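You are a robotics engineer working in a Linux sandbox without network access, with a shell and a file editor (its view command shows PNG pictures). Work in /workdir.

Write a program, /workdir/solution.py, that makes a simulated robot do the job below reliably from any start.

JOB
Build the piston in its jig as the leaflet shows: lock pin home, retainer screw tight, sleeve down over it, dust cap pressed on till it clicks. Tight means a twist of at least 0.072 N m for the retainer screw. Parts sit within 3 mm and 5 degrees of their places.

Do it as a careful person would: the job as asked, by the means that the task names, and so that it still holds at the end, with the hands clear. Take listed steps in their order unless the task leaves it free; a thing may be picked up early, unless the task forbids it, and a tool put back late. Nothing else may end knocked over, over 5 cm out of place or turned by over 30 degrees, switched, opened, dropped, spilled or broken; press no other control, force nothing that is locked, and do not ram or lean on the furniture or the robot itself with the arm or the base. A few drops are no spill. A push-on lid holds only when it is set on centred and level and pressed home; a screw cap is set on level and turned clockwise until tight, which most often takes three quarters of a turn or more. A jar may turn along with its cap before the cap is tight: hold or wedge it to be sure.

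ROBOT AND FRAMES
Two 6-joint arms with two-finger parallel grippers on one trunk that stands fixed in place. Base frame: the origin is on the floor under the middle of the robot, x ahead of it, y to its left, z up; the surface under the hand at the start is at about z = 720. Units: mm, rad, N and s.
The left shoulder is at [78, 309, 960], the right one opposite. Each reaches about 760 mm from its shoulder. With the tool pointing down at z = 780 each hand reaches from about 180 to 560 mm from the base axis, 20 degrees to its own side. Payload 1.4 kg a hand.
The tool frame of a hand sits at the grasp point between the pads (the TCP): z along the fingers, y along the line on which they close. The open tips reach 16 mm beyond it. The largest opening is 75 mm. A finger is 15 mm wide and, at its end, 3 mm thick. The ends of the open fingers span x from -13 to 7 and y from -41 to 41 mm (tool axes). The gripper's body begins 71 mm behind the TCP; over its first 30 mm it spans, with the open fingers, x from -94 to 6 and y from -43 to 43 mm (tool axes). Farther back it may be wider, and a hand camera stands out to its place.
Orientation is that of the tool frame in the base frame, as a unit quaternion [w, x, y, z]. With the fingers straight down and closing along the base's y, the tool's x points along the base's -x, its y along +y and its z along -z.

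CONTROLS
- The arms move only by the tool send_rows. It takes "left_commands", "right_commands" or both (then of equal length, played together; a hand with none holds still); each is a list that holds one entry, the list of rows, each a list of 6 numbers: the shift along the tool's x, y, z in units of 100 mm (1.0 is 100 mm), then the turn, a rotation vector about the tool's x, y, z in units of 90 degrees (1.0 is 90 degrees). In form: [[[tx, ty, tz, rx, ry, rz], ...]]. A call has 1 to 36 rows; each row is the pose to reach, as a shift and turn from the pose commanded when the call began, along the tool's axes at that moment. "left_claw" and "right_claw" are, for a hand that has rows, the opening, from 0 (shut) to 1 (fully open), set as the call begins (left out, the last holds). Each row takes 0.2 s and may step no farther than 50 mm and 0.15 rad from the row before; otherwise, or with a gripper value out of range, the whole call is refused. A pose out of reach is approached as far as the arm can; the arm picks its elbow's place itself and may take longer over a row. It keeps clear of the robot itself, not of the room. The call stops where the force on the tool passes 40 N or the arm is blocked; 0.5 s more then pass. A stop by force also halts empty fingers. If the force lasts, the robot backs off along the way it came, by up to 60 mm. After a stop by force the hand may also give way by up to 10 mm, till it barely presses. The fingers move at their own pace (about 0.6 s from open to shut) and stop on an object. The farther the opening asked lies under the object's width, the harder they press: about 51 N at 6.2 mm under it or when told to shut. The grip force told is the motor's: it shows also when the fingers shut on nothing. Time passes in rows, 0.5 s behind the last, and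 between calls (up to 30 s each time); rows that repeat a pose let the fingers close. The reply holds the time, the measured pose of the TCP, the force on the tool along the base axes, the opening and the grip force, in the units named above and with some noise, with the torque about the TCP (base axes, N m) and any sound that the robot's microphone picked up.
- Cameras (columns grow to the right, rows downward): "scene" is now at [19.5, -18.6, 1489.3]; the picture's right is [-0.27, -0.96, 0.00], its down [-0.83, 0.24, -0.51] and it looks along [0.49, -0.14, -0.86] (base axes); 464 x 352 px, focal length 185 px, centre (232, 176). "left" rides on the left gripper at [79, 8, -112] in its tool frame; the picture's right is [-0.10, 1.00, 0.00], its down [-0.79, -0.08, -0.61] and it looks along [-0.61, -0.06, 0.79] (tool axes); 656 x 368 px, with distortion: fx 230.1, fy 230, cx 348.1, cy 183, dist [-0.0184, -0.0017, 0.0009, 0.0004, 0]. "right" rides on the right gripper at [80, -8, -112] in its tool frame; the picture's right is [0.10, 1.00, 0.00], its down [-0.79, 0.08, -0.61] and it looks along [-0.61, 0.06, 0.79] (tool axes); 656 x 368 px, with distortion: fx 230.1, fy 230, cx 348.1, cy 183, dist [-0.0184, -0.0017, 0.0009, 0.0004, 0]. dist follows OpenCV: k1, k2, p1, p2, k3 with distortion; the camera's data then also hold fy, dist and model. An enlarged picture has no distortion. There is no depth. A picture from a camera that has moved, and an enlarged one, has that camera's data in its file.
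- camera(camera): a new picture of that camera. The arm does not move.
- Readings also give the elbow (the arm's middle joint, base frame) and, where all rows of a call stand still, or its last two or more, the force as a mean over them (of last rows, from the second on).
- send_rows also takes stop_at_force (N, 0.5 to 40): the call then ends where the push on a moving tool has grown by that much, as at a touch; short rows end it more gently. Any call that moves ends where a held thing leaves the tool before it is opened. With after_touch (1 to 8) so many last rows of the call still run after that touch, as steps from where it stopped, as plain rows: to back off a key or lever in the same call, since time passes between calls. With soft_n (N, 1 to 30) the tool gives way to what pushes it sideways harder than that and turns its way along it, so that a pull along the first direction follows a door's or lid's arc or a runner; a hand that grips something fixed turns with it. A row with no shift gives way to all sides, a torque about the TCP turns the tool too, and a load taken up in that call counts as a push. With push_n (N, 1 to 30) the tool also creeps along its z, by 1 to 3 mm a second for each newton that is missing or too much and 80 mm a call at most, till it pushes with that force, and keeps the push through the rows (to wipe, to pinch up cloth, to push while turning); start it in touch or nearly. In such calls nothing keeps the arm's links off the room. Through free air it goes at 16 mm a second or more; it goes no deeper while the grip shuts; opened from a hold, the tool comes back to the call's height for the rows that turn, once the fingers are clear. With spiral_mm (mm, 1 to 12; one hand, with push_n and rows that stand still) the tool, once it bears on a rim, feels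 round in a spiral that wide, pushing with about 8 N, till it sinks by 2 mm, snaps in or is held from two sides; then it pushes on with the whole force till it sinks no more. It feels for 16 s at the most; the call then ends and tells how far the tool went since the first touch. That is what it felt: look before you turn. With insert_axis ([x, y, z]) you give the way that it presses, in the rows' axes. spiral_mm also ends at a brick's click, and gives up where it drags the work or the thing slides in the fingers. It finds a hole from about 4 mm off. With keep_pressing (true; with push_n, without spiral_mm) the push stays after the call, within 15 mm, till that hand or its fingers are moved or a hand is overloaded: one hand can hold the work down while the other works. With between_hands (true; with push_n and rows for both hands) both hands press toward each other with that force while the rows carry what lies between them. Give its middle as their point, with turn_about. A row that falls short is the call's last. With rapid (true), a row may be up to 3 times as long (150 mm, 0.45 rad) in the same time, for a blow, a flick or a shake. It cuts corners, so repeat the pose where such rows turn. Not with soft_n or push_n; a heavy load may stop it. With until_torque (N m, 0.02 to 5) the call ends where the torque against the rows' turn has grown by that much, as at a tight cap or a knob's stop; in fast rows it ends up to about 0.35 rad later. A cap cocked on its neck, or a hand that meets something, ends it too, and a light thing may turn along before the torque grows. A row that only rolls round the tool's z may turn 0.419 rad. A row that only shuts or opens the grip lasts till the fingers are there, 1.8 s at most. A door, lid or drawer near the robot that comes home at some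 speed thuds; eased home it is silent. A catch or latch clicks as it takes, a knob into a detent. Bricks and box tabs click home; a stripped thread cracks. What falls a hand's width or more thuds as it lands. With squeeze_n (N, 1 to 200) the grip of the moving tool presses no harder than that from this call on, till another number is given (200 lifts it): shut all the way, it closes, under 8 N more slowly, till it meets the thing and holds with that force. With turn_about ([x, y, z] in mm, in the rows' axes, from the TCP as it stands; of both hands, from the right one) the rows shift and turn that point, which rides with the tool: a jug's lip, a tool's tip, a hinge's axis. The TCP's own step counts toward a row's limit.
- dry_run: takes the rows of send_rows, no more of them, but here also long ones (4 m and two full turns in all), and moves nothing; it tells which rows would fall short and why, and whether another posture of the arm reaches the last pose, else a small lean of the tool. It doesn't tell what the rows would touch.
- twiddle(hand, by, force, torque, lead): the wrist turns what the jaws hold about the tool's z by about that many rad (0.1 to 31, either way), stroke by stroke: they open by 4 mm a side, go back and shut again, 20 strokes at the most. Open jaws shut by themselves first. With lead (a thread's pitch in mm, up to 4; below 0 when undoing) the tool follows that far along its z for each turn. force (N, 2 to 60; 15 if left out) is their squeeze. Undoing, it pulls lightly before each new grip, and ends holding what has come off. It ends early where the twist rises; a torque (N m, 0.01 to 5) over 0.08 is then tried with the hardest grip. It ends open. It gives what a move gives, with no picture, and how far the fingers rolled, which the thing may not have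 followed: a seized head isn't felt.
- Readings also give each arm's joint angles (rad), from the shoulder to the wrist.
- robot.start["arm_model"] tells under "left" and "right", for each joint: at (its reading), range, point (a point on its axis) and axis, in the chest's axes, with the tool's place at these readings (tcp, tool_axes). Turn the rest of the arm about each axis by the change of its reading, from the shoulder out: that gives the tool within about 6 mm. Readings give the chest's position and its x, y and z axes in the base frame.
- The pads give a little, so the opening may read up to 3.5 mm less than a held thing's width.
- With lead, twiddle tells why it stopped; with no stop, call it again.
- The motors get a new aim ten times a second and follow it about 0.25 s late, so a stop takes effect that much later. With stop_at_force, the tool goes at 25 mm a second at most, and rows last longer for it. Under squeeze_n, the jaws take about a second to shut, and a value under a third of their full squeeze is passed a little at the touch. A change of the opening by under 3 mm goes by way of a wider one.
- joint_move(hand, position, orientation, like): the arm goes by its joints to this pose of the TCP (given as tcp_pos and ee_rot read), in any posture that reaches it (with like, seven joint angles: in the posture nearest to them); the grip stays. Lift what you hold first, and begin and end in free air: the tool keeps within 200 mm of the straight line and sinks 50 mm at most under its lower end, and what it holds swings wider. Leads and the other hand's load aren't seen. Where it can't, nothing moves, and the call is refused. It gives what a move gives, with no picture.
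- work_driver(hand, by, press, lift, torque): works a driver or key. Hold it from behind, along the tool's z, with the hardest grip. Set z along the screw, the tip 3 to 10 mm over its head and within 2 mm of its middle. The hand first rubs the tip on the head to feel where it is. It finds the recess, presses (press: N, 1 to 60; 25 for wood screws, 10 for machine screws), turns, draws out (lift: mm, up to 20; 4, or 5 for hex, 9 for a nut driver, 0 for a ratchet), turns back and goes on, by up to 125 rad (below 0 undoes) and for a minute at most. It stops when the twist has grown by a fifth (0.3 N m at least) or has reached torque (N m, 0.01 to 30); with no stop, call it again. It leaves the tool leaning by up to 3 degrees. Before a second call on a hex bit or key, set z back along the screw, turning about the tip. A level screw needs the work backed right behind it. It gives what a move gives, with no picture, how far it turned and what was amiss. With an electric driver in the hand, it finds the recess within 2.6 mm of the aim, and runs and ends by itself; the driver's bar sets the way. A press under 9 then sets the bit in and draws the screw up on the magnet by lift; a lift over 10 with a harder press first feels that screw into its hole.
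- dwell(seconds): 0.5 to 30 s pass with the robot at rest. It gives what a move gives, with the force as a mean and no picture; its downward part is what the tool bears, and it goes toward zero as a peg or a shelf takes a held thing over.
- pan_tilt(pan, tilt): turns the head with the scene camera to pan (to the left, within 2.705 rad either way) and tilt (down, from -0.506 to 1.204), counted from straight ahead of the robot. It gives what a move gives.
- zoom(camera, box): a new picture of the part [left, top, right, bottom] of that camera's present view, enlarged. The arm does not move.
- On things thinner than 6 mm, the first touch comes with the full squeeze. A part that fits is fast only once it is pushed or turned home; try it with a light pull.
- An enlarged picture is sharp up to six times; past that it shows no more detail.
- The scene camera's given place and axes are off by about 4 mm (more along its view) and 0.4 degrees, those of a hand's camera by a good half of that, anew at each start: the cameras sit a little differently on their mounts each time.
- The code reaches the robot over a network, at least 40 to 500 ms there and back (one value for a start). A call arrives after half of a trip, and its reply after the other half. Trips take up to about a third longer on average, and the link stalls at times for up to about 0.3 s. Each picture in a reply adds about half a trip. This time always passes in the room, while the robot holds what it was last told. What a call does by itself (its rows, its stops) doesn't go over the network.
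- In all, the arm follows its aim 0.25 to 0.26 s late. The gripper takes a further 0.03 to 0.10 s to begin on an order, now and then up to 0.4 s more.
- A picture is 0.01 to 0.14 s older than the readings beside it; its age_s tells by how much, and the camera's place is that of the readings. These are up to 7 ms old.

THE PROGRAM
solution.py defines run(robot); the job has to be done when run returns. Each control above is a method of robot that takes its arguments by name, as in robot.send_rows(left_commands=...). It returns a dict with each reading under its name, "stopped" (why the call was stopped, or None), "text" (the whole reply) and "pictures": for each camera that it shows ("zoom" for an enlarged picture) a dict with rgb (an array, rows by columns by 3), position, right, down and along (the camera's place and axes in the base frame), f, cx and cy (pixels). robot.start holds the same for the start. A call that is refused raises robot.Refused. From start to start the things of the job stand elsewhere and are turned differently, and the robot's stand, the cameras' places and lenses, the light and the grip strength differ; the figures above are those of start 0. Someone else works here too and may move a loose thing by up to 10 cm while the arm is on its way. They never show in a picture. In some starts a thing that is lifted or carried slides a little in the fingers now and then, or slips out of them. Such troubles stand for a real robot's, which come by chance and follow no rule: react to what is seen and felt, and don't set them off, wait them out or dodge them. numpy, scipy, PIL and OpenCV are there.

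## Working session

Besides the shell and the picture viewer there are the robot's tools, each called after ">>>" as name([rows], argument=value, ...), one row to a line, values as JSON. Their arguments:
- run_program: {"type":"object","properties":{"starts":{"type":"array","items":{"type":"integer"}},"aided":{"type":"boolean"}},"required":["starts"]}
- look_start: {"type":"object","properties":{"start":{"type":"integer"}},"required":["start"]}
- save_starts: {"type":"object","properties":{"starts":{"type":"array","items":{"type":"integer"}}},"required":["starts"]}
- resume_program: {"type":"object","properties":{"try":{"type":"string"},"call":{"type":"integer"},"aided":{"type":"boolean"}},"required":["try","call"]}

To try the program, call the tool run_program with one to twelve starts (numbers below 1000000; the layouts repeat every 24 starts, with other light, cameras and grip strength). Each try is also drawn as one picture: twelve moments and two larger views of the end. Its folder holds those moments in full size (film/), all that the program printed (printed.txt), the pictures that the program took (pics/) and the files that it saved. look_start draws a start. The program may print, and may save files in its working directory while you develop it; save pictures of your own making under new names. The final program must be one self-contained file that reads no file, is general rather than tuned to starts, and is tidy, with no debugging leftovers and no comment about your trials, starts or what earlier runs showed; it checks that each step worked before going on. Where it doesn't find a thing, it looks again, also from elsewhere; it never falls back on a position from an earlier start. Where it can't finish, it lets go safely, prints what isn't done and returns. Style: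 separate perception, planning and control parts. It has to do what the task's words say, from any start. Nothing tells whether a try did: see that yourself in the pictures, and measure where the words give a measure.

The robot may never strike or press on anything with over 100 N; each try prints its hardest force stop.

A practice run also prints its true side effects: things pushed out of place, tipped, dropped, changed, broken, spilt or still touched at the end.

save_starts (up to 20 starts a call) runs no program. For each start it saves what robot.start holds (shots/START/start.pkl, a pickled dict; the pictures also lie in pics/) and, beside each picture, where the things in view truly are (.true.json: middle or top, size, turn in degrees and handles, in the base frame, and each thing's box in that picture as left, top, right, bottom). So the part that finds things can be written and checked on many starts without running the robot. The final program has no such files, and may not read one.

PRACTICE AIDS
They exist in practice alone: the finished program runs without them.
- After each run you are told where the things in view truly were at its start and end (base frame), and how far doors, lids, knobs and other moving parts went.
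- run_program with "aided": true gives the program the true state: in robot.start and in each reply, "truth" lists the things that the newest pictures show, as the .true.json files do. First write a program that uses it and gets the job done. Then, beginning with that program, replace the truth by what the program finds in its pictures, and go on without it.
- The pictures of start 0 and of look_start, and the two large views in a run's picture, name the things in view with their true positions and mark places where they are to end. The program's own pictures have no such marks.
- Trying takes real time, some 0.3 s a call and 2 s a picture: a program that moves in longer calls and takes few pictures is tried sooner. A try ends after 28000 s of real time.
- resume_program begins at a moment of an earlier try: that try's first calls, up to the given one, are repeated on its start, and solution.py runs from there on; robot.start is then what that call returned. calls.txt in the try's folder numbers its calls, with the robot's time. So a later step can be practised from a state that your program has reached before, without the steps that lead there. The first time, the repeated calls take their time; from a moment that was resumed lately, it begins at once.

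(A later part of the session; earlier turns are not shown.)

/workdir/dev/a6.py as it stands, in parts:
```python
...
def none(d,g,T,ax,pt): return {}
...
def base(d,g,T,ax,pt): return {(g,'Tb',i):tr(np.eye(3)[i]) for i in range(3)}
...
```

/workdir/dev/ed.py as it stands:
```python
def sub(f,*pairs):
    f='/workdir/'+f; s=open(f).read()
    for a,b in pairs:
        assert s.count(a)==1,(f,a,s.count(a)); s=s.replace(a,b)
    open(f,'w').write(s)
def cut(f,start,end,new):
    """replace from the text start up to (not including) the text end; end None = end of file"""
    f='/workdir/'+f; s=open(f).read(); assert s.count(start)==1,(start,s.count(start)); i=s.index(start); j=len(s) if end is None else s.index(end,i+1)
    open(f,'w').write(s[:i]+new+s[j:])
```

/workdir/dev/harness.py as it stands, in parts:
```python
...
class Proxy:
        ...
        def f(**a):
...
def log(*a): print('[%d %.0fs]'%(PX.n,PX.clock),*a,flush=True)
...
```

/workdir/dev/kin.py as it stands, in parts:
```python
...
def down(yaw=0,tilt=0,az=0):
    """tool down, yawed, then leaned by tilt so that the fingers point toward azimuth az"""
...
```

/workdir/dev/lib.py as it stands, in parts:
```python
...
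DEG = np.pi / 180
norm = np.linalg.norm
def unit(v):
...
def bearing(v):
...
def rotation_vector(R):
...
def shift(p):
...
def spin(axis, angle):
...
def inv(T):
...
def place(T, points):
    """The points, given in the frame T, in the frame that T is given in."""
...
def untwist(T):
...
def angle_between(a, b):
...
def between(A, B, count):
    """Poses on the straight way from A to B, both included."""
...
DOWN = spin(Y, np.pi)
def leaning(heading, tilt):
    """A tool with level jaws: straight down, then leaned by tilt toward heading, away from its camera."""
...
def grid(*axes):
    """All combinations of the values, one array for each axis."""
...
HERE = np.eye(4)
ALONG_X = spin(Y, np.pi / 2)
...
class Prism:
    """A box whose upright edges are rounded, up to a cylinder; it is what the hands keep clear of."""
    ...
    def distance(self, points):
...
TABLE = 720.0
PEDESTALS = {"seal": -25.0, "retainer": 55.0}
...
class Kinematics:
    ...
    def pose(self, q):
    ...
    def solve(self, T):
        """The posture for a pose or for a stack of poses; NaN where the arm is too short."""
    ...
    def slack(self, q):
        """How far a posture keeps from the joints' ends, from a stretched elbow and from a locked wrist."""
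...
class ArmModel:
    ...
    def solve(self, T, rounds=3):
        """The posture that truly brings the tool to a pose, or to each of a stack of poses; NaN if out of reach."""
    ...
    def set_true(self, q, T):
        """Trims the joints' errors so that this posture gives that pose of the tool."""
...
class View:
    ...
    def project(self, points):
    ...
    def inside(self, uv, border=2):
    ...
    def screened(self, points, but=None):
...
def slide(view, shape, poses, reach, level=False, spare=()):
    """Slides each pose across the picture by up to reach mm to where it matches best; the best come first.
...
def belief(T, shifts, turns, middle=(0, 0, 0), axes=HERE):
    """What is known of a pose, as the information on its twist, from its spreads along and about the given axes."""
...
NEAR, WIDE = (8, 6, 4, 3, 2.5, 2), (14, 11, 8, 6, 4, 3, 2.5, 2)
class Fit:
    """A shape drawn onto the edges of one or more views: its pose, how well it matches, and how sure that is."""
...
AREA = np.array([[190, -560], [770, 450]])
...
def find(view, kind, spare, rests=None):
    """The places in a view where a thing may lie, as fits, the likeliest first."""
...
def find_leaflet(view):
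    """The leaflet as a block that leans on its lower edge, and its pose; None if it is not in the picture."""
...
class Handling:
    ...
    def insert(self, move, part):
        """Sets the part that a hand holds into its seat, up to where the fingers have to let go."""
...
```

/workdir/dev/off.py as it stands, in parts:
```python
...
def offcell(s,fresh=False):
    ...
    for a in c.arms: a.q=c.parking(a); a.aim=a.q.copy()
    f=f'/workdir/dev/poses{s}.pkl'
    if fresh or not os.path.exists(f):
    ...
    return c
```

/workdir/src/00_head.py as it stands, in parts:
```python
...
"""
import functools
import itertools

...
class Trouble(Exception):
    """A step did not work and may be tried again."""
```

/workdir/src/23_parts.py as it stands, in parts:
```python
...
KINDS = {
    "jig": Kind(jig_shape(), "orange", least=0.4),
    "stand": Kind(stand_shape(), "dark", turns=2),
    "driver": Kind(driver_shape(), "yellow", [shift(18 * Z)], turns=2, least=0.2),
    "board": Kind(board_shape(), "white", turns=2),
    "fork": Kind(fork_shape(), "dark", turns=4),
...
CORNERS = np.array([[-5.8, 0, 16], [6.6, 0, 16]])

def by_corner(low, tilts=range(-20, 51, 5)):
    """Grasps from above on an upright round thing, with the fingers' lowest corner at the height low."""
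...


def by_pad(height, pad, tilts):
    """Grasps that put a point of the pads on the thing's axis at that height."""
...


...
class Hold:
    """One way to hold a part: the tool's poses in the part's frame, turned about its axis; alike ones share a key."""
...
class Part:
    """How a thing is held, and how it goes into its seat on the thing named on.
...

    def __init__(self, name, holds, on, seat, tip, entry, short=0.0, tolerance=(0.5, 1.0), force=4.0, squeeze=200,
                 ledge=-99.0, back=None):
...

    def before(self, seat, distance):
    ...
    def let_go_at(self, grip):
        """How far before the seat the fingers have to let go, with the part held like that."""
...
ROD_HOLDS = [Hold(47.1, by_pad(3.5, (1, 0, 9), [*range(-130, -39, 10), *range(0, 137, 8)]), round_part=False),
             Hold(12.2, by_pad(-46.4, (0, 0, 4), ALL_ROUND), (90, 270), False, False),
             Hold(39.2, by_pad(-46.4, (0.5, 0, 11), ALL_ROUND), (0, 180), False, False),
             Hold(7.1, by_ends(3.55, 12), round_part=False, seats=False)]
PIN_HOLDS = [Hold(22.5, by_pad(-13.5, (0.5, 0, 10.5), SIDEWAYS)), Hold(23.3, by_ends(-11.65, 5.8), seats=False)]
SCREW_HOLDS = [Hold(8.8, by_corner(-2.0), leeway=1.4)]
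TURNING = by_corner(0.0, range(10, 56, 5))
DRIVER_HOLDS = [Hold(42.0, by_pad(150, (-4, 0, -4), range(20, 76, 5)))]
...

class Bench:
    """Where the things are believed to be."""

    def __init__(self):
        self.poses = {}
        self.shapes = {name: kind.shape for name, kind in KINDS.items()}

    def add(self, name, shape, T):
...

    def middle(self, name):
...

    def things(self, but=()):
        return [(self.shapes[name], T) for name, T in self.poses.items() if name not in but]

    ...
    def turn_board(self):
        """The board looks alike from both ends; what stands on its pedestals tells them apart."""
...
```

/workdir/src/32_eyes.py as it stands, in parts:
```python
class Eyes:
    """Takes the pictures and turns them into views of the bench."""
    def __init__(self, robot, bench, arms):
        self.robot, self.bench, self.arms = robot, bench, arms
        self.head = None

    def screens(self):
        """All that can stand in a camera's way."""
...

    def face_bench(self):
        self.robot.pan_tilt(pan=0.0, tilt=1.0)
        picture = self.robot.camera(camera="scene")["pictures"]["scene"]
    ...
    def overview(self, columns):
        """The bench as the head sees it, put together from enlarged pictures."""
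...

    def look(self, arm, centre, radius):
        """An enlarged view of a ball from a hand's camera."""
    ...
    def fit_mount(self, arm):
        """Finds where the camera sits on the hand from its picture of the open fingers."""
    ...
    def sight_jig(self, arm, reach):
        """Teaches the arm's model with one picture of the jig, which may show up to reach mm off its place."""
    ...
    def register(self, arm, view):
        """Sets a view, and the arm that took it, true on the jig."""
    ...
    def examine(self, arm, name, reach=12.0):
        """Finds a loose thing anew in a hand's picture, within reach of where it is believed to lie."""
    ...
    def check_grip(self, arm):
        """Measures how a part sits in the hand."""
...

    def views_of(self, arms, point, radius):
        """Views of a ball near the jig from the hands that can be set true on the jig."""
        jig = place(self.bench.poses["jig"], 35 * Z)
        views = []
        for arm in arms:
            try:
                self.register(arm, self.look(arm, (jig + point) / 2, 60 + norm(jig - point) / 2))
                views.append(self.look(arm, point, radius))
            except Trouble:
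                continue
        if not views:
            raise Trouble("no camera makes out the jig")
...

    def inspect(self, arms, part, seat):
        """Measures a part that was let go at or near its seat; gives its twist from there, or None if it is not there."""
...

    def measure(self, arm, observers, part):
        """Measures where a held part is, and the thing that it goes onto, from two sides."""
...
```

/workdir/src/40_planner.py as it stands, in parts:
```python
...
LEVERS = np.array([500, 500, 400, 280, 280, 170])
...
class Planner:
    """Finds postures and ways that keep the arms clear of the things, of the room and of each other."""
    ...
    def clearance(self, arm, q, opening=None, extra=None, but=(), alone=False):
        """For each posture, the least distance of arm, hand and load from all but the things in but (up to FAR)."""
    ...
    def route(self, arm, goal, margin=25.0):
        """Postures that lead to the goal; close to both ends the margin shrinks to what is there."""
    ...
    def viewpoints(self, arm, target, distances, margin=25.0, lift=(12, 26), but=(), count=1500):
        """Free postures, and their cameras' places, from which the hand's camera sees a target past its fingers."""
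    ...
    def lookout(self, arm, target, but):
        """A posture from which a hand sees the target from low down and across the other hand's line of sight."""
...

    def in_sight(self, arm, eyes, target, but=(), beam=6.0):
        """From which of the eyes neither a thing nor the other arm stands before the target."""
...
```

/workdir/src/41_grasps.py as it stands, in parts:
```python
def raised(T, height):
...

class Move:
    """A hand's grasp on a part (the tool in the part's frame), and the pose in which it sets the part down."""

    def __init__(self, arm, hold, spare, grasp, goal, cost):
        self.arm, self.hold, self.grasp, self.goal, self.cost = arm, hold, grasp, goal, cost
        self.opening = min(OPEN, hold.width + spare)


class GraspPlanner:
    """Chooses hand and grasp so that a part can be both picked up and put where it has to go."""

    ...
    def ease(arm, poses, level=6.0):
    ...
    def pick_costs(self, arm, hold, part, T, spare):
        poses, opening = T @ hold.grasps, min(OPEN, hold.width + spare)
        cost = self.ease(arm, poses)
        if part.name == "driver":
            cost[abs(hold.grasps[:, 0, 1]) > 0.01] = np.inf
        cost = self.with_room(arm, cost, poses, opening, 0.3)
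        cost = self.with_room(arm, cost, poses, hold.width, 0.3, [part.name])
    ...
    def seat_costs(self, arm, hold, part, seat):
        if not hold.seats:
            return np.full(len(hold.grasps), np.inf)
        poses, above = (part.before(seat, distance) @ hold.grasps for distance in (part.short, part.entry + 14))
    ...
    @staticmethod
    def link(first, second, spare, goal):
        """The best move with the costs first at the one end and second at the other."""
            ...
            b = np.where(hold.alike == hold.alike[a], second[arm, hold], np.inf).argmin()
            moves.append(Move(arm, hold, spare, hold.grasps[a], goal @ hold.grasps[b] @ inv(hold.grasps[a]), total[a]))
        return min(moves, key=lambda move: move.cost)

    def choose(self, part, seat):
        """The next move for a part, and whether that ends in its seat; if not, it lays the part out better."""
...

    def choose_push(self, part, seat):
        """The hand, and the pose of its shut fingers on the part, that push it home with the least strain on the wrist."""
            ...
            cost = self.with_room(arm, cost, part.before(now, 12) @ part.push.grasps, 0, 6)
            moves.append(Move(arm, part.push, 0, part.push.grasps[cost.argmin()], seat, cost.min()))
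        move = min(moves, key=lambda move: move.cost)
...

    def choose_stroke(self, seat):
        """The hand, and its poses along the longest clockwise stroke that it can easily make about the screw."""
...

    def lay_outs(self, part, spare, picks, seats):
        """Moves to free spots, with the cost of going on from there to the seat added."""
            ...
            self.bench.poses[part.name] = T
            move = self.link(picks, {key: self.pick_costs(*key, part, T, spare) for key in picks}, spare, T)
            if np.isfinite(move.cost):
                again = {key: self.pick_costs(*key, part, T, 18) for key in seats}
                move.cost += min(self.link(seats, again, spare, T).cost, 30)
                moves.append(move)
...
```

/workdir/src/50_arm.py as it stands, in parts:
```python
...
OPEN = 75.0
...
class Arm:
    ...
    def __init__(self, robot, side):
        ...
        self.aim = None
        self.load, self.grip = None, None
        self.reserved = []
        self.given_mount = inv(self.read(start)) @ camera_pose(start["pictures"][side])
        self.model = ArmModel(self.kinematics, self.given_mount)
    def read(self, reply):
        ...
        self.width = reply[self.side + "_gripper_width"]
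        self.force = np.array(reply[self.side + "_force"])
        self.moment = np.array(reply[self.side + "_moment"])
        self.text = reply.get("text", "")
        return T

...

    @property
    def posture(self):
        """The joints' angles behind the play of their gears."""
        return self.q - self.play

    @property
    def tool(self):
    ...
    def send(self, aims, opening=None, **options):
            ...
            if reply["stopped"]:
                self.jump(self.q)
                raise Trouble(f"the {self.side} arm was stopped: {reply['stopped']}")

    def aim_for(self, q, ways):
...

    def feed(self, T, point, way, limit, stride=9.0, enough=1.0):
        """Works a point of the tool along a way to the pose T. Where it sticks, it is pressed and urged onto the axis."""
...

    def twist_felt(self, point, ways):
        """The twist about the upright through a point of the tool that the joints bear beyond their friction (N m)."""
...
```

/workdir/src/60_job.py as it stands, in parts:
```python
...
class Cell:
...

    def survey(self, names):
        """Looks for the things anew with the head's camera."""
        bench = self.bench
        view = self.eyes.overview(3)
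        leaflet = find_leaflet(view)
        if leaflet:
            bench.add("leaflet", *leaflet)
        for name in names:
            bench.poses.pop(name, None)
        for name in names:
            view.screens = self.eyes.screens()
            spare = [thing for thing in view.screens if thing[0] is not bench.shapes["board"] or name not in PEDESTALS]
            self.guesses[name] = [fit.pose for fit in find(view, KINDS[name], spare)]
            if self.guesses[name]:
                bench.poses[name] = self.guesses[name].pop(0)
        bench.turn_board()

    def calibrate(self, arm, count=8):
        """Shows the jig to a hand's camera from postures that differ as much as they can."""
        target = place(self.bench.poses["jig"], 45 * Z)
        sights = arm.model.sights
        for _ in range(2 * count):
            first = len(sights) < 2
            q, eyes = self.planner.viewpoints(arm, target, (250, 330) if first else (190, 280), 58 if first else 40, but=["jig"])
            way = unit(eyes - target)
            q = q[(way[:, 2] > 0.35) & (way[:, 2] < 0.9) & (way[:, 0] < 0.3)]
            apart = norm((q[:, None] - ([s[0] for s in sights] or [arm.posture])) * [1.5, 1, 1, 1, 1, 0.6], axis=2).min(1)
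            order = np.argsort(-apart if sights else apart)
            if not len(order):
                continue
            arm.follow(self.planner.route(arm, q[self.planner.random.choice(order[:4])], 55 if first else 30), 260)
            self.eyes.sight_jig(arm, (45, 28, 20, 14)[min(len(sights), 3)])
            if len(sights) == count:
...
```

```bash
cd /workdir; cp -r src /tmp/src_bak1; cat > /tmp/ed1.py <<'E'
import sys; sys.path.insert(0,'/workdir/dev')
from ed import *
sub('src/00_head.py',("import functools\n","import contextlib\nimport functools\n"))
# ---------------- parts
cut('src/23_parts.py','def by_corner(','def by_pad(','''def by_corner(low, tilts=range(-20, 51, 5), depth=6.2):
    """Grasps from above on an upright round thing, with the fingers' lowest corner at the height low."""
    tilts = np.array(tilts) * DEG
    aside = np.maximum(0.5, depth * (1 - abs(tilts) / (45 * DEG))) * np.where(tilts < 0, 1, -1)
    corner = CORNERS[(tilts >= 0).astype(int)]
    return shift(np.outer(aside, X) + low * Z) @ leaning(0, tilts) @ shift(-corner)


''')
cut('src/23_parts.py','TURNING =','class Bench:','''TURNING = by_corner(0.0, range(5, 56, 5), 5.0)
PARTS = {part.name: part for part in (
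    Part("rod", ROD_HOLDS, "jig", shift(80 * Z), -66.0, 66.0, short=4.0, tolerance=(0.8, 0.9), force=8),
    Part("pin", PIN_HOLDS, "jig", shift([-30.84, 0, 33.5]) @ ALONG_X, 57.0, 57.0, short=22.0, tolerance=(0.65, 1.4),
         force=6, back=-23.3),
    Part("seal", [Hold(48.6, by_corner(1.0), leeway=1.7)], "rod", shift(7.0 * Z), 0.0, 4.9, squeeze=25),
    Part("retainer", [Hold(44.2, by_corner(3.0), leeway=1.3)], "seal", shift(2.35 * Z), 0.0, 4.55, squeeze=25, ledge=4.55),
    Part("screw", SCREW_HOLDS, "retainer", shift(7.8 * Z), -11.4, 11.4, short=6.0, tolerance=(0.7, 2.0), squeeze=25,
         ledge=0.0),
    Part("sleeve", [Hold(59.2, by_corner(38.0))], "seal", shift(-29.3 * Z), 0.0, 36.4, tolerance=(0.55, 1.0), force=20),
    Part("cap", [Hold(21.8, by_corner(9.0), leeway=2.0)], "sleeve", shift(47.4 * Z), 0.0, 4.8, short=2.5,
         tolerance=(0.65, 1.5), back=19.0),
)}


''')
sub('src/23_parts.py',("tolerance=(0.5, 1.0), force=4.0","tolerance=(0.55, 1.4), force=4.0"),
("""        self.poses = {}
""","""        self.poses = {}
        self.mounted = ["jig"]
"""),
("""    def things(self, but=()):""","""    def seat(self, part):
        return (self.poses[part.on] if part.on in self.mounted else self.seat(PARTS[part.on])) @ part.seat

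    def misfit(self, part):
        \"\"\"How far a part lies before its seat, how far beside the seat's axis, and how much it leans.\"\"\"
        if part.name not in self.poses:
            return np.full(3, np.inf)
        T = inv(self.seat(part)) @ self.poses[part.name]
        return np.array([-T[:3, 3] @ part.inward, norm(T[:2, 3]), angle_between(T[:3, 2], Z)])

    def has_entered(self, part):
        return (self.misfit(part) < [part.entry - 1, 3.5, 8 * DEG]).all()

    def is_home(self, part):
        return (abs(self.misfit(part)) < [1.2, 2.5, 4 * DEG]).all()

    def mount(self, part):
        \"\"\"Notes that a part sits level in its seat.\"\"\"
        seat = self.seat(part)
        T = inv(seat) @ self.poses[part.name]
        self.poses[part.name] = seat @ shift(T[:3, 3] * [1, 1, 0]) @ spin(Z, bearing(T[:3, 0]))
        self.mounted.append(part.name)

    def things(self, but=()):"""))
# ---------------- eyes
cut('src/32_eyes.py','    def inspect(self','    def measure(self','''    def inspect(self, arms, part):
        """Measures a part that is believed to be at or near its seat; forgets its place if it is not there."""
        kind, T, seat = KINDS[part.name], self.bench.poses[part.name], self.bench.seat(part)
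        views = self.views_of(arms, place(T, part.shown), min(kind.radius, 35) + 10)
        starts = [T, seat @ spin(Z, bearing((inv(seat) @ T)[:3, 0]))]
        starts += [start for view in views for start in slide(view, kind.shape, T[None], 8)]
        fit = max((Fit(views, kind.shape, start, belief(start, 1.5, 0.03), WIDE) for start in starts), key=lambda f: f.score)
        if fit.score > 0.22:
            self.bench.poses[part.name] = fit.pose
        else:
            del self.bench.poses[part.name]
        return fit

    def gauge_screw(self, arms):
        """Where the screw's seat is now, and how high its head stands over it."""
        bench, screw = self.bench, PARTS["screw"]
        views = self.views_of(arms, bench.seat(screw)[:3, 3], 30)
        T = bench.poses["retainer"]
        starts = [T] + [start for view in views for start in slide(view, bench.shapes["retainer"], T[None], 5, True)]
        prior = belief(T, np.array([2, 2, 0.4]), 0.01)
        fit = max((Fit(views, bench.shapes["retainer"], start, prior) for start in starts), key=lambda f: f.edges)
        seat = shift(place(fit.pose if fit.edges > 0.35 else T, screw.seat[:3, 3]))
        prior = belief(seat, np.array([0.2, 0.2, 1]), 0.01)
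        fit = max((Fit(views, bench.shapes["screw"], shift(height * Z) @ seat, prior) for height in np.arange(0, 6, 0.8)),
                  key=lambda f: f.edges)
        if fit.edges < 0.25:
            raise Trouble("the screw is not to be seen in its hole")
        bench.poses["screw"] = fit.pose
        return seat, (fit.pose - seat)[2, 3]

''')
# ---------------- grasps
cut('src/41_grasps.py','class Move:','class GraspPlanner:','''class Move:
    """A hand's grasp on a part (the tool in the part's frame), and the pose in which it sets the part down."""

    def __init__(self, part, arm, hold, spare, grasp, goal, cost):
        self.part, self.arm, self.hold, self.grasp, self.goal, self.cost = part, arm, hold, grasp, goal, cost
        self.opening = min(OPEN, hold.width + spare)
        self.seats = False


''')
sub('src/41_grasps.py',("""        cost = self.ease(arm, poses)
        if part.name == "driver":
            cost[abs(hold.grasps[:, 0, 1]) > 0.01] = np.inf
        cost = self.with_room(arm, cost, poses, opening, 0.3)""","""        cost = self.with_room(arm, self.ease(arm, poses), poses, opening, 0.3)"""),
("""        if not hold.seats:
""","""        skin = place(part.before(seat, part.entry + 14), KINDS[part.name].shape.skin)
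        if not hold.seats or any(p.distance(skin).min() < 8 for p in self.bench.prisms([part.name, *self.bench.mounted])):
"""),
("def link(first,","def link(part, first,"),("Move(arm, hold, spare, hold.grasps[a]","Move(part, arm, hold, spare, hold.grasps[a]"),
("Move(arm, part.push,","Move(part, arm, part.push,"),("self.link(picks, {key","self.link(part, picks, {key"),("self.link(seats, again","self.link(part, seats, again"))
cut('src/41_grasps.py','    def choose(self','    def choose_push(','''    def best_move(self, part):
        """The move that seats a part or, if that is awkward, lays it out better."""
        seat = self.bench.seat(part)
        seats = self.costs(self.seat_costs, part, seat)
        moves = []
        for spare, penalty in ((18, 0), (11, 1.5), (7, 4)):
            picks = self.costs(self.pick_costs, part, self.bench.poses[part.name], spare)
            new = [self.link(part, picks, seats, spare, seat)]
            new[0].seats = True
            if min([new[0].cost + penalty] + [move.cost for move in moves]) > 9:
                new += self.lay_outs(part, spare, picks, seats)
            for move in new:
                move.cost += penalty
            moves = sorted(moves + new, key=lambda move: move.cost)
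            if moves[0].cost < 11:
                break
        return moves[0]

    def choose(self, part):
        """The next move toward seating a part; it may take another part out of the way."""
        bench, move = self.bench, self.best_move(part)
        places = np.array([bench.middle(part.name), part.before(bench.seat(part), part.entry)[:3, 3]])
        for other in PARTS.values():
            if move.cost < 13 or other is part or other.name in bench.mounted or other.name not in bench.poses:
                continue
            if norm(places - bench.middle(other.name), axis=1).min() < 170:
                kept = bench.poses.pop(other.name)
                freed = self.best_move(part).cost
                bench.poses[other.name] = kept
                if freed < min(move.cost - 6, 1e3):
                    picks = self.costs(self.pick_costs, other, kept, 15)
                    asides = self.lay_outs(other, 15, picks, picks)
                    if asides:
                        return min(asides, key=lambda aside: aside.cost)
        if not np.isfinite(move.cost):
            raise Trouble(f"no hand can get at the {part.name}")
        return move

''')
cut('src/41_grasps.py','    def choose_stroke(','    def lay_outs(','''    def choose_stroke(self, seat, arms, steps):
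        """A hand, and its poses along an easy clockwise stroke about the screw, of up to so many steps of 10 degrees."""
        headings, best = np.arange(180, -181, -10) * DEG, (-np.inf, None, None)
        for arm in arms:
            toward = bearing(seat[:3, 3] - arm.kinematics.base)
            for grasp in TURNING:
                poses = shift(seat[:3, 3]) @ spin(Z, toward + headings) @ grasp
                cost = self.with_room(arm, self.ease(arm, poses), shift(3 * Z) @ poses, 22, 2, ["screw"])
                cost += 3 * angle_between(grasp[:3, 2], -Z)
                for a, b in itertools.combinations(range(len(poses)), 2):
                    if 3 <= b - a <= steps and (b - a) / 2 - cost[a:b + 1].max() > best[0]:
                        best = (b - a) / 2 - cost[a:b + 1].max(), arm, poses[a:b + 1]
        if best[1] is None:
            raise Trouble("no hand can turn the screw")
        return best[1:]

    def free_spots(self, part, count=6):
        """Spots on the table with room for a part and a hand; later parts keep out of the pin's way to the jig."""
        x, y = grid(np.arange(300, 540, 20.0), np.arange(-300, 301, 20.0))
        spots = np.c_[x, y, np.full(len(x), TABLE + 10)]
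        prisms = self.bench.prisms([part.name])
        if part.name not in ("rod", "pin"):
            prisms.append(Prism(self.bench.poses["jig"] @ shift(-150 * X), [150, 80, 50]))
        room = np.min([prism.distance(spots) for prism in prisms], 0) - KINDS[part.name].radius
        merit, chosen = np.where(room > 12, np.minimum(room, 60) - abs(y) / 15 - abs(x - 400) / 8, -np.inf), []
        while len(chosen) < count and np.isfinite(merit).any():
            chosen.append(spots[merit.argmax()])
            merit[norm(spots - chosen[-1], axis=1) < 75] = -np.inf
        return chosen

''')
# ---------------- arm
sub('src/50_arm.py',("""        self.load, self.grip = None, None
""","""        self.load, self.grip = None, None
        self.clicked = False
"""),
("""        self.force = np.array(reply[self.side + "_force"])
        self.moment = np.array(reply[self.side + "_moment"])
        self.text = reply.get("text", "")
""","""        self.force = np.array(reply[self.side + "_force"])
        self.moment = np.array(reply[self.side + "_moment"])
        self.clicked |= "click" in reply["text"].lower()
"""),
("""                self.jump(self.q)
                raise Trouble(f"the {self.side} arm was stopped: {reply['stopped']}")
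""","""                self.aim = self.q
                with contextlib.suppress(self.robot.Refused):
                    self.jump(self.q)
                raise Trouble(f"the {self.side} arm was stopped: {reply['stopped']}")
            if self.load and self.is_empty:
                raise Trouble(f"the {self.load} slipped out of the fingers")
"""),
("""    @property
    def posture(self):""","""    @property
    def is_empty(self):
        return self.width < 2

    @property
    def posture(self):"""))
cut('src/50_arm.py','    def feed(self','    def twist_felt(','''    def feed(self, T, point, way, limit, stride=9.0, enough=1.0, until_click=False):
        """Works a point of the tool along a way to the pose T. Where it sticks, it is pressed and urged onto the axis."""
        least, level, aside = self.behind(T, point, way), 0, np.zeros(3)
        forces = [0, 1.2, 2, 2, *np.geomspace(3, limit, 2 + round(limit / 5)), limit]
        self.clicked = False
        for _ in range(45):
            if least < enough or level == len(forces) or until_click and self.clicked:
                break
            force = min(forces[level], limit)
            self.lean(shift(-way * max(least - (4 if level else stride), -1)) @ T, point, force * way + aside, level > 1)
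            off = place(T, point) - place(self.tool, point)
            gain = least - way @ off
            if gain > 1.5 or way @ off < enough:
                least, level, aside = way @ off, max(level - (gain > 7), 0), 0.3 * aside
            else:
                level += 1
                aside = aside + 0.3 * (off - way * (way @ off)) * (level > 1)
                aside *= min(1, 0.8 * max(force, 1) / max(norm(aside), 1e-6))
        return least < enough

''')
E
python3 /tmp/ed1.py
cat > src/60_cell.py <<'E'
class Cell:
    """The robot at its bench: what it knows, and the moves that all steps share."""

    def __init__(self, robot):
        self.bench = Bench()
        self.arms = [Arm(robot, side) for side in ("left", "right")]
        self.eyes = Eyes(robot, self.bench, self.arms)
        self.planner = Planner(self.bench, self.arms)
        self.grasps = GraspPlanner(self.planner)

    def parking(self, arm):
        return arm.kinematics.solve(shift([250, np.copysign(450, arm.kinematics.base[1]), 990]) @ DOWN)

    def go(self, arm, q, speed=220.0):
        if norm((q - arm.posture) * LEVERS) > 3:
            arm.follow(self.planner.route(arm, q), speed)

    def park(self, arm):
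        if norm((self.parking(arm) - arm.posture) * LEVERS) > 40:
            self.go(arm, self.parking(arm), 260)

    def park_both(self):
        for arm in sorted(self.arms, key=lambda arm: -arm.tool[2, 3]):
            self.park(arm)

    def watch(self, arm, target, but):
        """Brings a hand to where it sees the target; gives a list with that hand, or an empty one."""
        q = self.planner.lookout(arm, target, but)
        if q is None:
            return []
        self.go(arm, q)
        return [arm]

    def wake(self):
        """Finds the things, and learns where the hands truly are."""
        for arm in self.arms:
            arm.jump(self.parking(arm))
            if arm.width < OPEN - 1:
                arm.set_jaws(OPEN)
            self.eyes.fit_mount(arm)
        for pan in (0.0, -0.15, 0.15):
            self.eyes.face_bench(pan)
            self.eyes.survey(KINDS)
            if all(name in self.bench.poses for name in ("jig", "driver")):
                break
        if "jig" not in self.bench.poses:
            raise Trouble("the jig is not to be found")
        jig = self.bench.poses["jig"]
        self.bench.poses["jig"] = shift([*jig[:2, 3], TABLE]) @ spin(Z, bearing(jig[:3, 0]))
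        for arm in self.arms:
            self.calibrate(arm)
            self.park(arm)

    def calibrate(self, arm, count=8):
        """Shows the jig to a hand's camera from postures that differ as much as they can."""
        target = place(self.bench.poses["jig"], 45 * Z)
        sights = arm.model.sights
        for _ in range(3 * count):
            if len(sights) >= count:
                return
            first = len(sights) < 2
            q, eyes = self.planner.viewpoints(arm, target, (250, 330) if first else (190, 280), 58 if first else 40, but=["jig"])
            way = unit(eyes - target)
            q = q[(way[:, 2] > 0.35) & (way[:, 2] < 0.9) & (way[:, 0] < 0.3)]
            apart = norm((q[:, None] - ([s[0] for s in sights] or [arm.posture])) * [1.5, 1, 1, 1, 1, 0.6], axis=2).min(1)
            order = np.argsort(-apart if sights else apart)
            with contextlib.suppress(Trouble):
                if len(order):
                    arm.follow(self.planner.route(arm, q[self.planner.random.choice(order[:4])], 55 if first else 30), 260)
                    self.eyes.sight_jig(arm, (45, 28, 20, 14)[min(len(sights), 3)])
        raise Trouble(f"the {arm.side} camera does not make out the jig")

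    def search(self, name):
        """Looks for a loose thing with the head's camera, then with the hands', first where the head cannot see."""
        self.park_both()
        view = self.eyes.survey([name])
        x, y = grid(*(np.arange(low, high, 20.0) for low, high in AREA.T))
        spots = np.c_[x, y, np.full(len(x), TABLE + 8)]
        near = norm(spots[:, None] - spots[::3], axis=2) < 90
        chance = np.where(view.screened(spots), 10.0, 1.0)
        chance *= np.min([prism.distance(spots) for prism in self.bench.prisms()], 0) > 0
        for refuted, point in self.eyes.refuted[-1:]:
            chance *= 1 + 9 * (refuted == name) * (norm(spots - point, axis=1) < 180)
        for _ in range(12):
            if name in self.bench.poses:
                return
            around = near[:, (chance @ near).argmax()]
            target = np.average(spots[around], 0, chance[around] + 1e-9)
            chance[around] *= 0.5
            arm, q = self.planner.overlook(target)
            if arm:
                self.park(self.planner.other(arm))
                self.go(arm, q)
                view = self.eyes.look(arm, target, 130)
                self.eyes.pick_out(view, [name])
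                chance[view.inside(view.project(spots), 30) & ~view.screened(spots) & (norm(spots - target, axis=1) < 150)] *= 0.05
        if name not in self.bench.poses:
            raise Trouble(f"the {name} is not to be found")
E
rm src/60_job.py
cat > src/61_handling.py <<'E'
class Handling:
    """Picks parts up and lays them down."""

    SIGHT = 50.0

    def __init__(self, cell):
        self.cell, self.bench, self.eyes, self.planner = cell, cell.bench, cell.eyes, cell.planner
        self.origin = None

    def fetch(self, part):
        """Ends with the part in a hand that can seat it; gives that hand's move."""
        for _ in range(6):
            move = self.approach(part)
            self.pick_up(move)
            if move.seats:
                return move
            self.lay_down(move.arm, move.goal, move.opening)
        raise Trouble(f"the {part.name} does not come to lie so that it can be taken")

    def approach(self, part):
        """Chooses a move and looks at its part from above, until the look bears the choice out."""
        for _ in range(5):
            if part.name not in self.bench.poses:
                self.cell.search(part.name)
            move = self.cell.grasps.choose(part)
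            arm, name = move.arm, move.part.name
            believed = self.bench.poses[name] @ move.grasp
            self.cell.park(self.planner.other(arm))
            if arm.width < OPEN - 1:
                arm.set_jaws(OPEN)
            above = arm.model.solve(np.array([raised(believed, h) for h in self.SIGHT + np.arange(0, 50, 15)]))
            self.cell.go(arm, above[np.minimum(self.planner.clearance(arm, above), 10).argmax()])
            if not self.eyes.examine(arm, name):
                self.eyes.refute(name)
                self.cell.search(name)
                continue
            change = untwist(inv(believed) @ self.bench.poses[name] @ move.grasp)
            if norm(change[:3]) < 12 and norm(change[3:]) < 6 * DEG:
                return move
        raise Trouble(f"the {part.name} is not to be found")

    def pick_up(self, move):
        arm, name, tips = move.arm, move.part.name, 12 * Z
        arm.line(raised(self.bench.poses[name] @ move.grasp, GraspPlanner.LIFT), opening=move.opening)
        arm.line(raised(self.bench.poses[name] @ move.grasp, 12), 40)
        self.eyes.examine(arm, name, 5.0)
        T = self.bench.poses[name] @ move.grasp
        way = unit(T[:3, 3] - raised(T, 1)[:3, 3])
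        for attempt in range(5):
            if attempt:
                arm.line(raised(T, 16), 40)
            arm.line(raised(T, 1), 30)
            if arm.behind(T, tips, way) > 1:
                arm.advance(T, tips, way, -0.3)
            if norm(place(arm.tool, tips) - place(T, tips)) < move.hold.leeway * (1 + 0.15 * attempt):
                break
        arm.set_jaws(0, squeeze_n=move.part.squeeze)
        if not -4.5 < arm.width - move.hold.width < 2.5:
            self.let_go(arm, move.opening)
            raise Trouble(f"the fingers did not shut on the {name} as they should")
        self.origin = self.bench.poses.pop(name)
        grip = inv(arm.tool) @ self.origin
        arm.load, arm.grip = name, shift(-place(grip @ move.grasp, tips) * Y) @ grip
        arm.line(shift(GraspPlanner.LIFT * Z) @ arm.tool, 40, False)
        self.eyes.check_grip(arm)

    def let_go(self, arm, opening):
        """Opens the fingers and draws them away from what they held."""
        arm.relax()
        if arm.load:
            self.bench.poses[arm.load] = arm.tool @ arm.grip
        arm.load = None
        arm.set_jaws(opening)
        arm.line(raised(arm.tool, GraspPlanner.LIFT + 10), 40, False)

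    def lay_down(self, arm, goal, opening):
        name = arm.load
        self.cell.go(arm, arm.reach_for(shift(GraspPlanner.LIFT * Z) @ goal @ inv(arm.grip)), 150)
        self.eyes.check_grip(arm)
        arm.line(shift(-Z) @ goal @ inv(arm.grip), 30, False)
        self.let_go(arm, opening)
        self.bench.poses[name] = goal

    def free_hands(self):
        """Puts back what a hand holds, and draws the hands away from the things; gives where a lost part fell."""
        fell = None
        for arm in self.cell.arms:
            arm.reserved = []
            if arm.load and arm.is_empty:
                fell = place(arm.tool @ arm.grip, KINDS[arm.load].middle)
                self.eyes.refuted.append((arm.load, fell))
                arm.load = None
            if arm.load and self.planner.clearance(arm, arm.posture)[0] > -1:
                self.lay_down(arm, self.origin, arm.width + 12)
            elif arm.load or self.planner.clearance(arm, arm.posture)[0] < 5:
                self.let_go(arm, arm.width + 12 * bool(arm.load or not arm.is_empty))
        return fell
E
cat > src/62_fitting.py <<'E'
class Insertion:
    """Sets the part that a hand holds into its seat, up to where the fingers have to let go."""

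    GAP = 5.5

    def __init__(self, cell, move):
        self.cell, self.arm, self.part = cell, move.arm, move.part
        self.turn = inv(cell.bench.seat(move.part)) @ move.goal
        self.way = move.goal[:3, :3] @ move.part.inward
        self.observers = []

    def tool_at(self, distance):
        return self.part.before(self.cell.bench.seat(self.part) @ self.turn, distance) @ inv(self.arm.grip)

    @property
    def tip(self):
        return place(self.arm.grip, self.part.tip)

    @property
    def short(self):
        return self.part.let_go_at(self.arm.grip)

    @property
    def left(self):
        """How far the part still has to go."""
        return self.arm.behind(self.tool_at(0), self.tip, self.way)

    def has_entered(self):
        off = place(self.tool_at(0), self.tip) - place(self.arm.tool, self.tip)
        return self.left < max(self.part.entry - 2, min(self.short + 1.2, self.part.entry - 0.3)) and norm(np.cross(off, self.way)) < 6

    def measure(self):
        self.cell.eyes.measure(self.arm, self.observers, self.part)

    def carry_out(self):
        """Gives the hands that then see the part."""
        cell, arm, part = self.cell, self.arm, self.part
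        if not self.has_entered():
            cell.go(arm, arm.reach_for(self.tool_at(part.entry + 14)), 150)
        arm.reserved = [arm.reach_for(self.tool_at(part.short))]
        self.observers = cell.watch(cell.planner.other(arm), place(self.tool_at(part.entry + 3), self.tip), [part.on])
        arm.reserved = []
        for _ in range(7):
            if not self.has_entered():
                self.enter()
            if self.has_entered():
                arm.feed(self.tool_at(self.short), self.tip, self.way, part.force)
                arm.relax()
                self.measure()
                if self.left < self.short + part.slack:
                    return [arm, *self.observers]
            self.withdraw()
        raise Trouble(f"the {part.name} does not go in")

    def enter(self):
        arm, part = self.arm, self.part
        for content in (1, 1.4, 1.8, 2.2):
            self.measure()
            if not arm.line_up(self.tool_at(max(part.entry - 0.7, self.short)), self.tip, self.way, self.GAP, part.tolerance, content):
                break
        for beyond in (1.0, 3.0):
            if not self.has_entered():
                arm.advance(self.tool_at(max(part.entry - 4, self.short)), self.tip, self.way, beyond)

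    def withdraw(self):
        arm, part = self.arm, self.part
        if self.left < part.entry - 4:
            arm.feed(self.tool_at(part.entry - 4), self.tip, -self.way, part.force, enough=3.0)
        arm.relax()
        arm.line(self.tool_at(part.entry + self.GAP + 4), 30, False)


def push_home(cell, part, limit, until_click):
    """Pushes a part into its seat with shut fingers; gives the hand that did it."""
    now = cell.bench.poses[part.name]
    seat = now @ shift(part.inward * cell.bench.misfit(part)[0])
    move = cell.grasps.choose_push(part, seat)
    arm, way, tips = move.arm, seat[:3, :3] @ part.inward, place(inv(move.grasp), part.shown)
    cell.park(cell.planner.other(arm))
    arm.set_jaws(0, squeeze_n=25)
    cell.go(arm, arm.reach_for(part.before(now, 12) @ move.grasp), 150)
    with contextlib.suppress(Trouble):
        cell.eyes.views_of([arm])
    arm.line_up(now @ move.grasp, tips, way, 8, (1.2, 2 * DEG))
    arm.feed(part.before(seat, -8 if until_click else -3) @ move.grasp, tips, way, limit, 6.0, until_click=until_click)
    arm.relax()
    arm.line(part.before(seat, 25) @ move.grasp, 40, False)
    return arm


class Tightening:
    """Turns the screw home with the fingertips, stroke by stroke; they slide on its head before harm is done."""

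    SQUEEZE, OPENING, RISE = 25, 21.0, 0.1

    def __init__(self, cell):
        self.cell = cell
        self.seat = shift(cell.bench.seat(PARTS["screw"])[:3, 3])
        self.arm, long = cell.grasps.choose_stroke(self.seat, cell.arms, 14)
        short = cell.grasps.choose_stroke(self.seat, [self.arm], 5)[1]
        self.long, self.short = inv(self.seat) @ long, inv(self.seat) @ short
        self.drift = np.zeros(3)

    def carry_out(self):
        """Gives the hand, once two strokes in a row have met a twist well over that of the free thread."""
        cell, arm = self.cell, self.arm
        cell.park(cell.planner.other(arm))
        arm.set_jaws(self.OPENING)
        cell.go(arm, arm.reach_for(shift(25 * Z) @ self.seat @ self.long[0]), 150)
        stroke, free, tight = self.long, [0.05], 0
        arm.line(shift(7 * Z) @ self.seat @ stroke[0], 40)
        for _ in range(45):
            self.seat, height = cell.eyes.gauge_screw([arm])
            twist_met = self.turn(stroke)
            log('stroke', len(stroke), 'height %.2f' % height, 'twist', twist_met, 'seat', place(inv(cell.bench.poses['jig']), self.seat[:3, 3]))
            if twist_met is not None:
                tight = tight + 1 if twist_met > np.median(free) + self.RISE else 0
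                free += [twist_met] * (not tight)
            if tight >= 2 and height < 1.2:
                arm.line(shift(30 * Z) @ arm.tool, 40, False)
                return arm
            stroke = self.short if height < 0.6 or tight or twist_met is None else self.long
            self.hover_to(self.seat @ stroke[0])
        raise Trouble("the screw does not come tight")

    def hover_to(self, T):
        """Takes the open fingers round the screw's head to just over a pose."""
        now, axis = self.arm.tool, self.seat[:3, 3]
        back = inv(self.seat) @ shift(place(self.seat, self.tips(now) * 0)) @ HERE
        poses = between(now, T, 12)
        tips = place(inv(T), axis)
        poses[:, :3, 3] = axis + 5 * Z - poses[:, :3, :3] @ tips
        self.arm.follow(self.arm.reach_for(poses), 280)

    def turn(self, stroke):
        """One stroke; gives the twist at its end, or None if the fingers got no hold on the head or slid off it."""
        arm, poses = self.arm, self.seat @ stroke
        tips = place(inv(poses[0]), self.seat[:3, 3])
        arm.line_up(poses[0], tips, -Z, 4, (1.2, 3 * DEG))
        arm.advance(poses[0], tips, -Z, 0.8)
        log('  grip at', (place(arm.tool, tips) - self.seat[:3, 3]) @ np.c_[unit(arm.tool[:3, 0] * [1, 1, 0]), arm.tool[:3, 1], Z])
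        arm.set_jaws(0, squeeze_n=self.SQUEEZE)
        twist_met = None
        if arm.width > 7.0:
            with contextlib.suppress(Trouble):
                share = np.arange(len(poses))[:, None] / (len(self.long) - 1)
                ways = arm.follow(arm.reach_for(shift(-share * self.drift) @ poses), 220, False, press=-2 * Z)
                self.drift += 0.5 * (place(arm.tool, tips) - self.seat[:3, 3]) * [1, 1, 0] * (stroke is self.long)
                twist_met = -arm.twist_felt(tips, ways) if arm.width > 6.0 else None
                log('  end Mz %.3f' % (arm.moment + np.cross(-arm.tool[:3, :3] @ tips / 1000, arm.force))[2], 'F', arm.force, 'w', arm.width, 'off', place(arm.tool, tips) - self.seat[:3, 3], 'turn', rotation_vector(arm.tool[:3, :3] @ poses[-1][:3, :3].T) / DEG)
        arm.set_jaws(self.OPENING)
        return twist_met
E
python3 - <<'E'
import sys; sys.path.insert(0,'/workdir/dev')
from ed import *
sub('src/62_fitting.py',("""        back = inv(self.seat) @ shift(place(self.seat, self.tips(now) * 0)) @ HERE
""",""))
sub('src/32_eyes.py',("""        self.head = None
""","""        self.head = None
        self.refuted = []
"""),("""    def face_bench(self):
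        self.robot.pan_tilt(pan=0.0, tilt=1.0)""","""    def face_bench(self, pan):
        self.robot.pan_tilt(pan=pan, tilt=1.0)"""),
("""    def look(self, arm, centre, radius):""",'''    def survey(self, names):
        """Looks for the things anew with the head's camera; gives the view."""
        view = self.overview(3)
        leaflet = find_leaflet(view)
        if leaflet and "leaflet" not in self.bench.poses:
            self.bench.add("leaflet", *leaflet)
        self.pick_out(view, names)
        self.bench.turn_board()
        return view

    def pick_out(self, view, names):
        """Finds the things in a view; places where a closer look has shown none count for less."""
        bench = self.bench
        for name in names:
            bench.poses.pop(name, None)
        for name in names:
            kind, view.screens = KINDS[name], self.screens()
            spare = [thing for thing in view.screens if thing[0] is not bench.shapes["board"] or name not in PEDESTALS]
            fits = find(view, kind, spare)
            for fit, (refuted, point) in itertools.product(fits, self.refuted):
                if refuted == name and norm(place(fit.pose, kind.middle) - point) < 15:
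                    fit.score *= 0.6
            best = max(fits, key=lambda f: f.score, default=None)
            if best and best.score > kind.least:
                bench.poses[name] = best.pose

    def refute(self, name):
        """Notes that a thing is not where it was believed to be."""
        self.refuted.append((name, self.bench.middle(name)))
        del self.bench.poses[name]

    def look(self, arm, centre, radius):'''),
('''    def views_of(self, arms, point, radius):
        """Views of a ball near the jig from the hands that can be set true on the jig."""
        jig = place(self.bench.poses["jig"], 35 * Z)
        views = []
        for arm in arms:
            try:
                self.register(arm, self.look(arm, (jig + point) / 2, 60 + norm(jig - point) / 2))
                views.append(self.look(arm, point, radius))
            except Trouble:
                continue
''','''    def set_true(self, arm, toward=None):
        """Sets an arm true on a picture of the jig, which reaches out toward a point; gives whether that worked."""
        jig = place(self.bench.poses["jig"], 35 * Z)
        toward = jig if toward is None else toward
        try:
            self.register(arm, self.look(arm, (jig + toward) / 2, 60 + norm(jig - toward) / 2))
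        except Trouble:
            return False
        return True

    def views_of(self, arms, point, radius):
        """Views of a ball near the jig from the hands that can be set true on the jig."""
        views = [self.look(arm, point, radius) for arm in arms if self.set_true(arm, point)]
'''))
sub('src/62_fitting.py',("""    with contextlib.suppress(Trouble):
        cell.eyes.views_of([arm])
""","""    cell.eyes.set_true(arm)
"""))
sub('src/40_planner.py',("""    def in_sight(self""",'''    def overlook(self, target):
        """The hand, and its posture, that sees a spot on the table most nearly from above; None for both if there is none."""
        best = (0.4, None, None)
        for arm in self.arms:
            q, eyes = self.viewpoints(arm, target, (220, 330), 35)
            steep = unit(eyes - target)[:, 2] - 0.03 / arm.kinematics.slack(q)
            if len(q) and steep.max() > best[0]:
                best = steep.max(), arm, q[steep.argmax()]
        return best[1:]

    def in_sight(self'''))
E
cat > src/70_job.py <<'E'
# ======================================================================================================
# The job
# ======================================================================================================

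class Job:
    """Mounts the parts one after the other, and looks after each try whether it worked."""

    TRIES = 6

    def __init__(self, robot):
        self.cell = Cell(robot)
        self.bench, self.eyes = self.cell.bench, self.cell.eyes
        self.handling = Handling(self.cell)
        self.troubles = (Trouble, robot.Refused)
        self.finishes = {"pin": self.push_pin, "screw": self.tighten_screw, "cap": self.press_cap}

    def mount(self, part):
        upset = False
        for _ in range(self.TRIES):
            try:
                if upset:
                    self.recover(part)
                upset = False
                if self.work_on(part):
                    self.bench.mount(part)
                    return
            except self.troubles as trouble:
                print(f"{part.name}: {trouble}")
                upset = True
        raise Trouble(f"the {part.name} is not home after {self.TRIES} tries")

    def work_on(self, part):
        """Does what is still to be done for a part; gives whether it is then home."""
        finish = self.finishes.get(part.name)
        if not (self.bench.has_entered(part) if finish else self.bench.is_home(part)):
            move = self.handling.fetch(part)
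            arms = Insertion(self.cell, move).carry_out()
            self.handling.let_go(move.arm, move.hold.width + 10)
            self.eyes.inspect(arms, part)
        if finish and not (self.bench.has_entered(part) and finish(part)):
            return False
        return self.bench.is_home(part)

    def recover(self, part):
        """Frees the hands, and looks at the seat if the part may be there."""
        fell, seat = self.handling.free_hands(), self.bench.seat(part)
        if fell is not None and norm(np.cross(fell - seat[:3, 3], seat[:3, 2])) < 25:
            self.bench.poses[part.name] = seat
        if self.bench.misfit(part)[1] < 25 and self.bench.misfit(part)[0] < part.entry + 20:
            self.look_at(part, [])

    def look_at(self, part, arms):
        """Measures a part at its seat with the given hands, where they are, and with the others from the side."""
        target = place(self.bench.poses[part.name], part.shown / 2)
        for arm in [arm for arm in self.cell.arms if arm not in arms]:
            arms = arms + self.cell.watch(arm, target, [part.name, part.on])
        self.eyes.inspect(arms, part)

    def push_pin(self, part):
        self.look_at(part, [push_home(self.cell, part, 15, False)])
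        return True

    def tighten_screw(self, part):
        Tightening(self.cell).carry_out()
        return True

    def press_cap(self, part):
        arm = push_home(self.cell, part, 30, True)
        clicked = arm.clicked
        self.look_at(part, [arm])
        return clicked

    def withdraw(self):
        """Leaves the bench with empty hands."""
        for step in (self.handling.free_hands, self.handling.free_hands, self.cell.park_both):
            try:
                step()
            except self.troubles as trouble:
                print(f"While drawing the hands back: {trouble}")


def run(robot):
    job = Job(robot)
    try:
        job.cell.wake()
        for part in PARTS.values():
            job.mount(part)
    except job.troubles as trouble:
        print(f"Giving up: {trouble}")
    job.withdraw()
    missing = [name for name in PARTS if name not in job.bench.mounted]
    print(f"Not done: {', '.join(missing)}" if missing else "The piston is built.")
E
```

```text
(no output)
```

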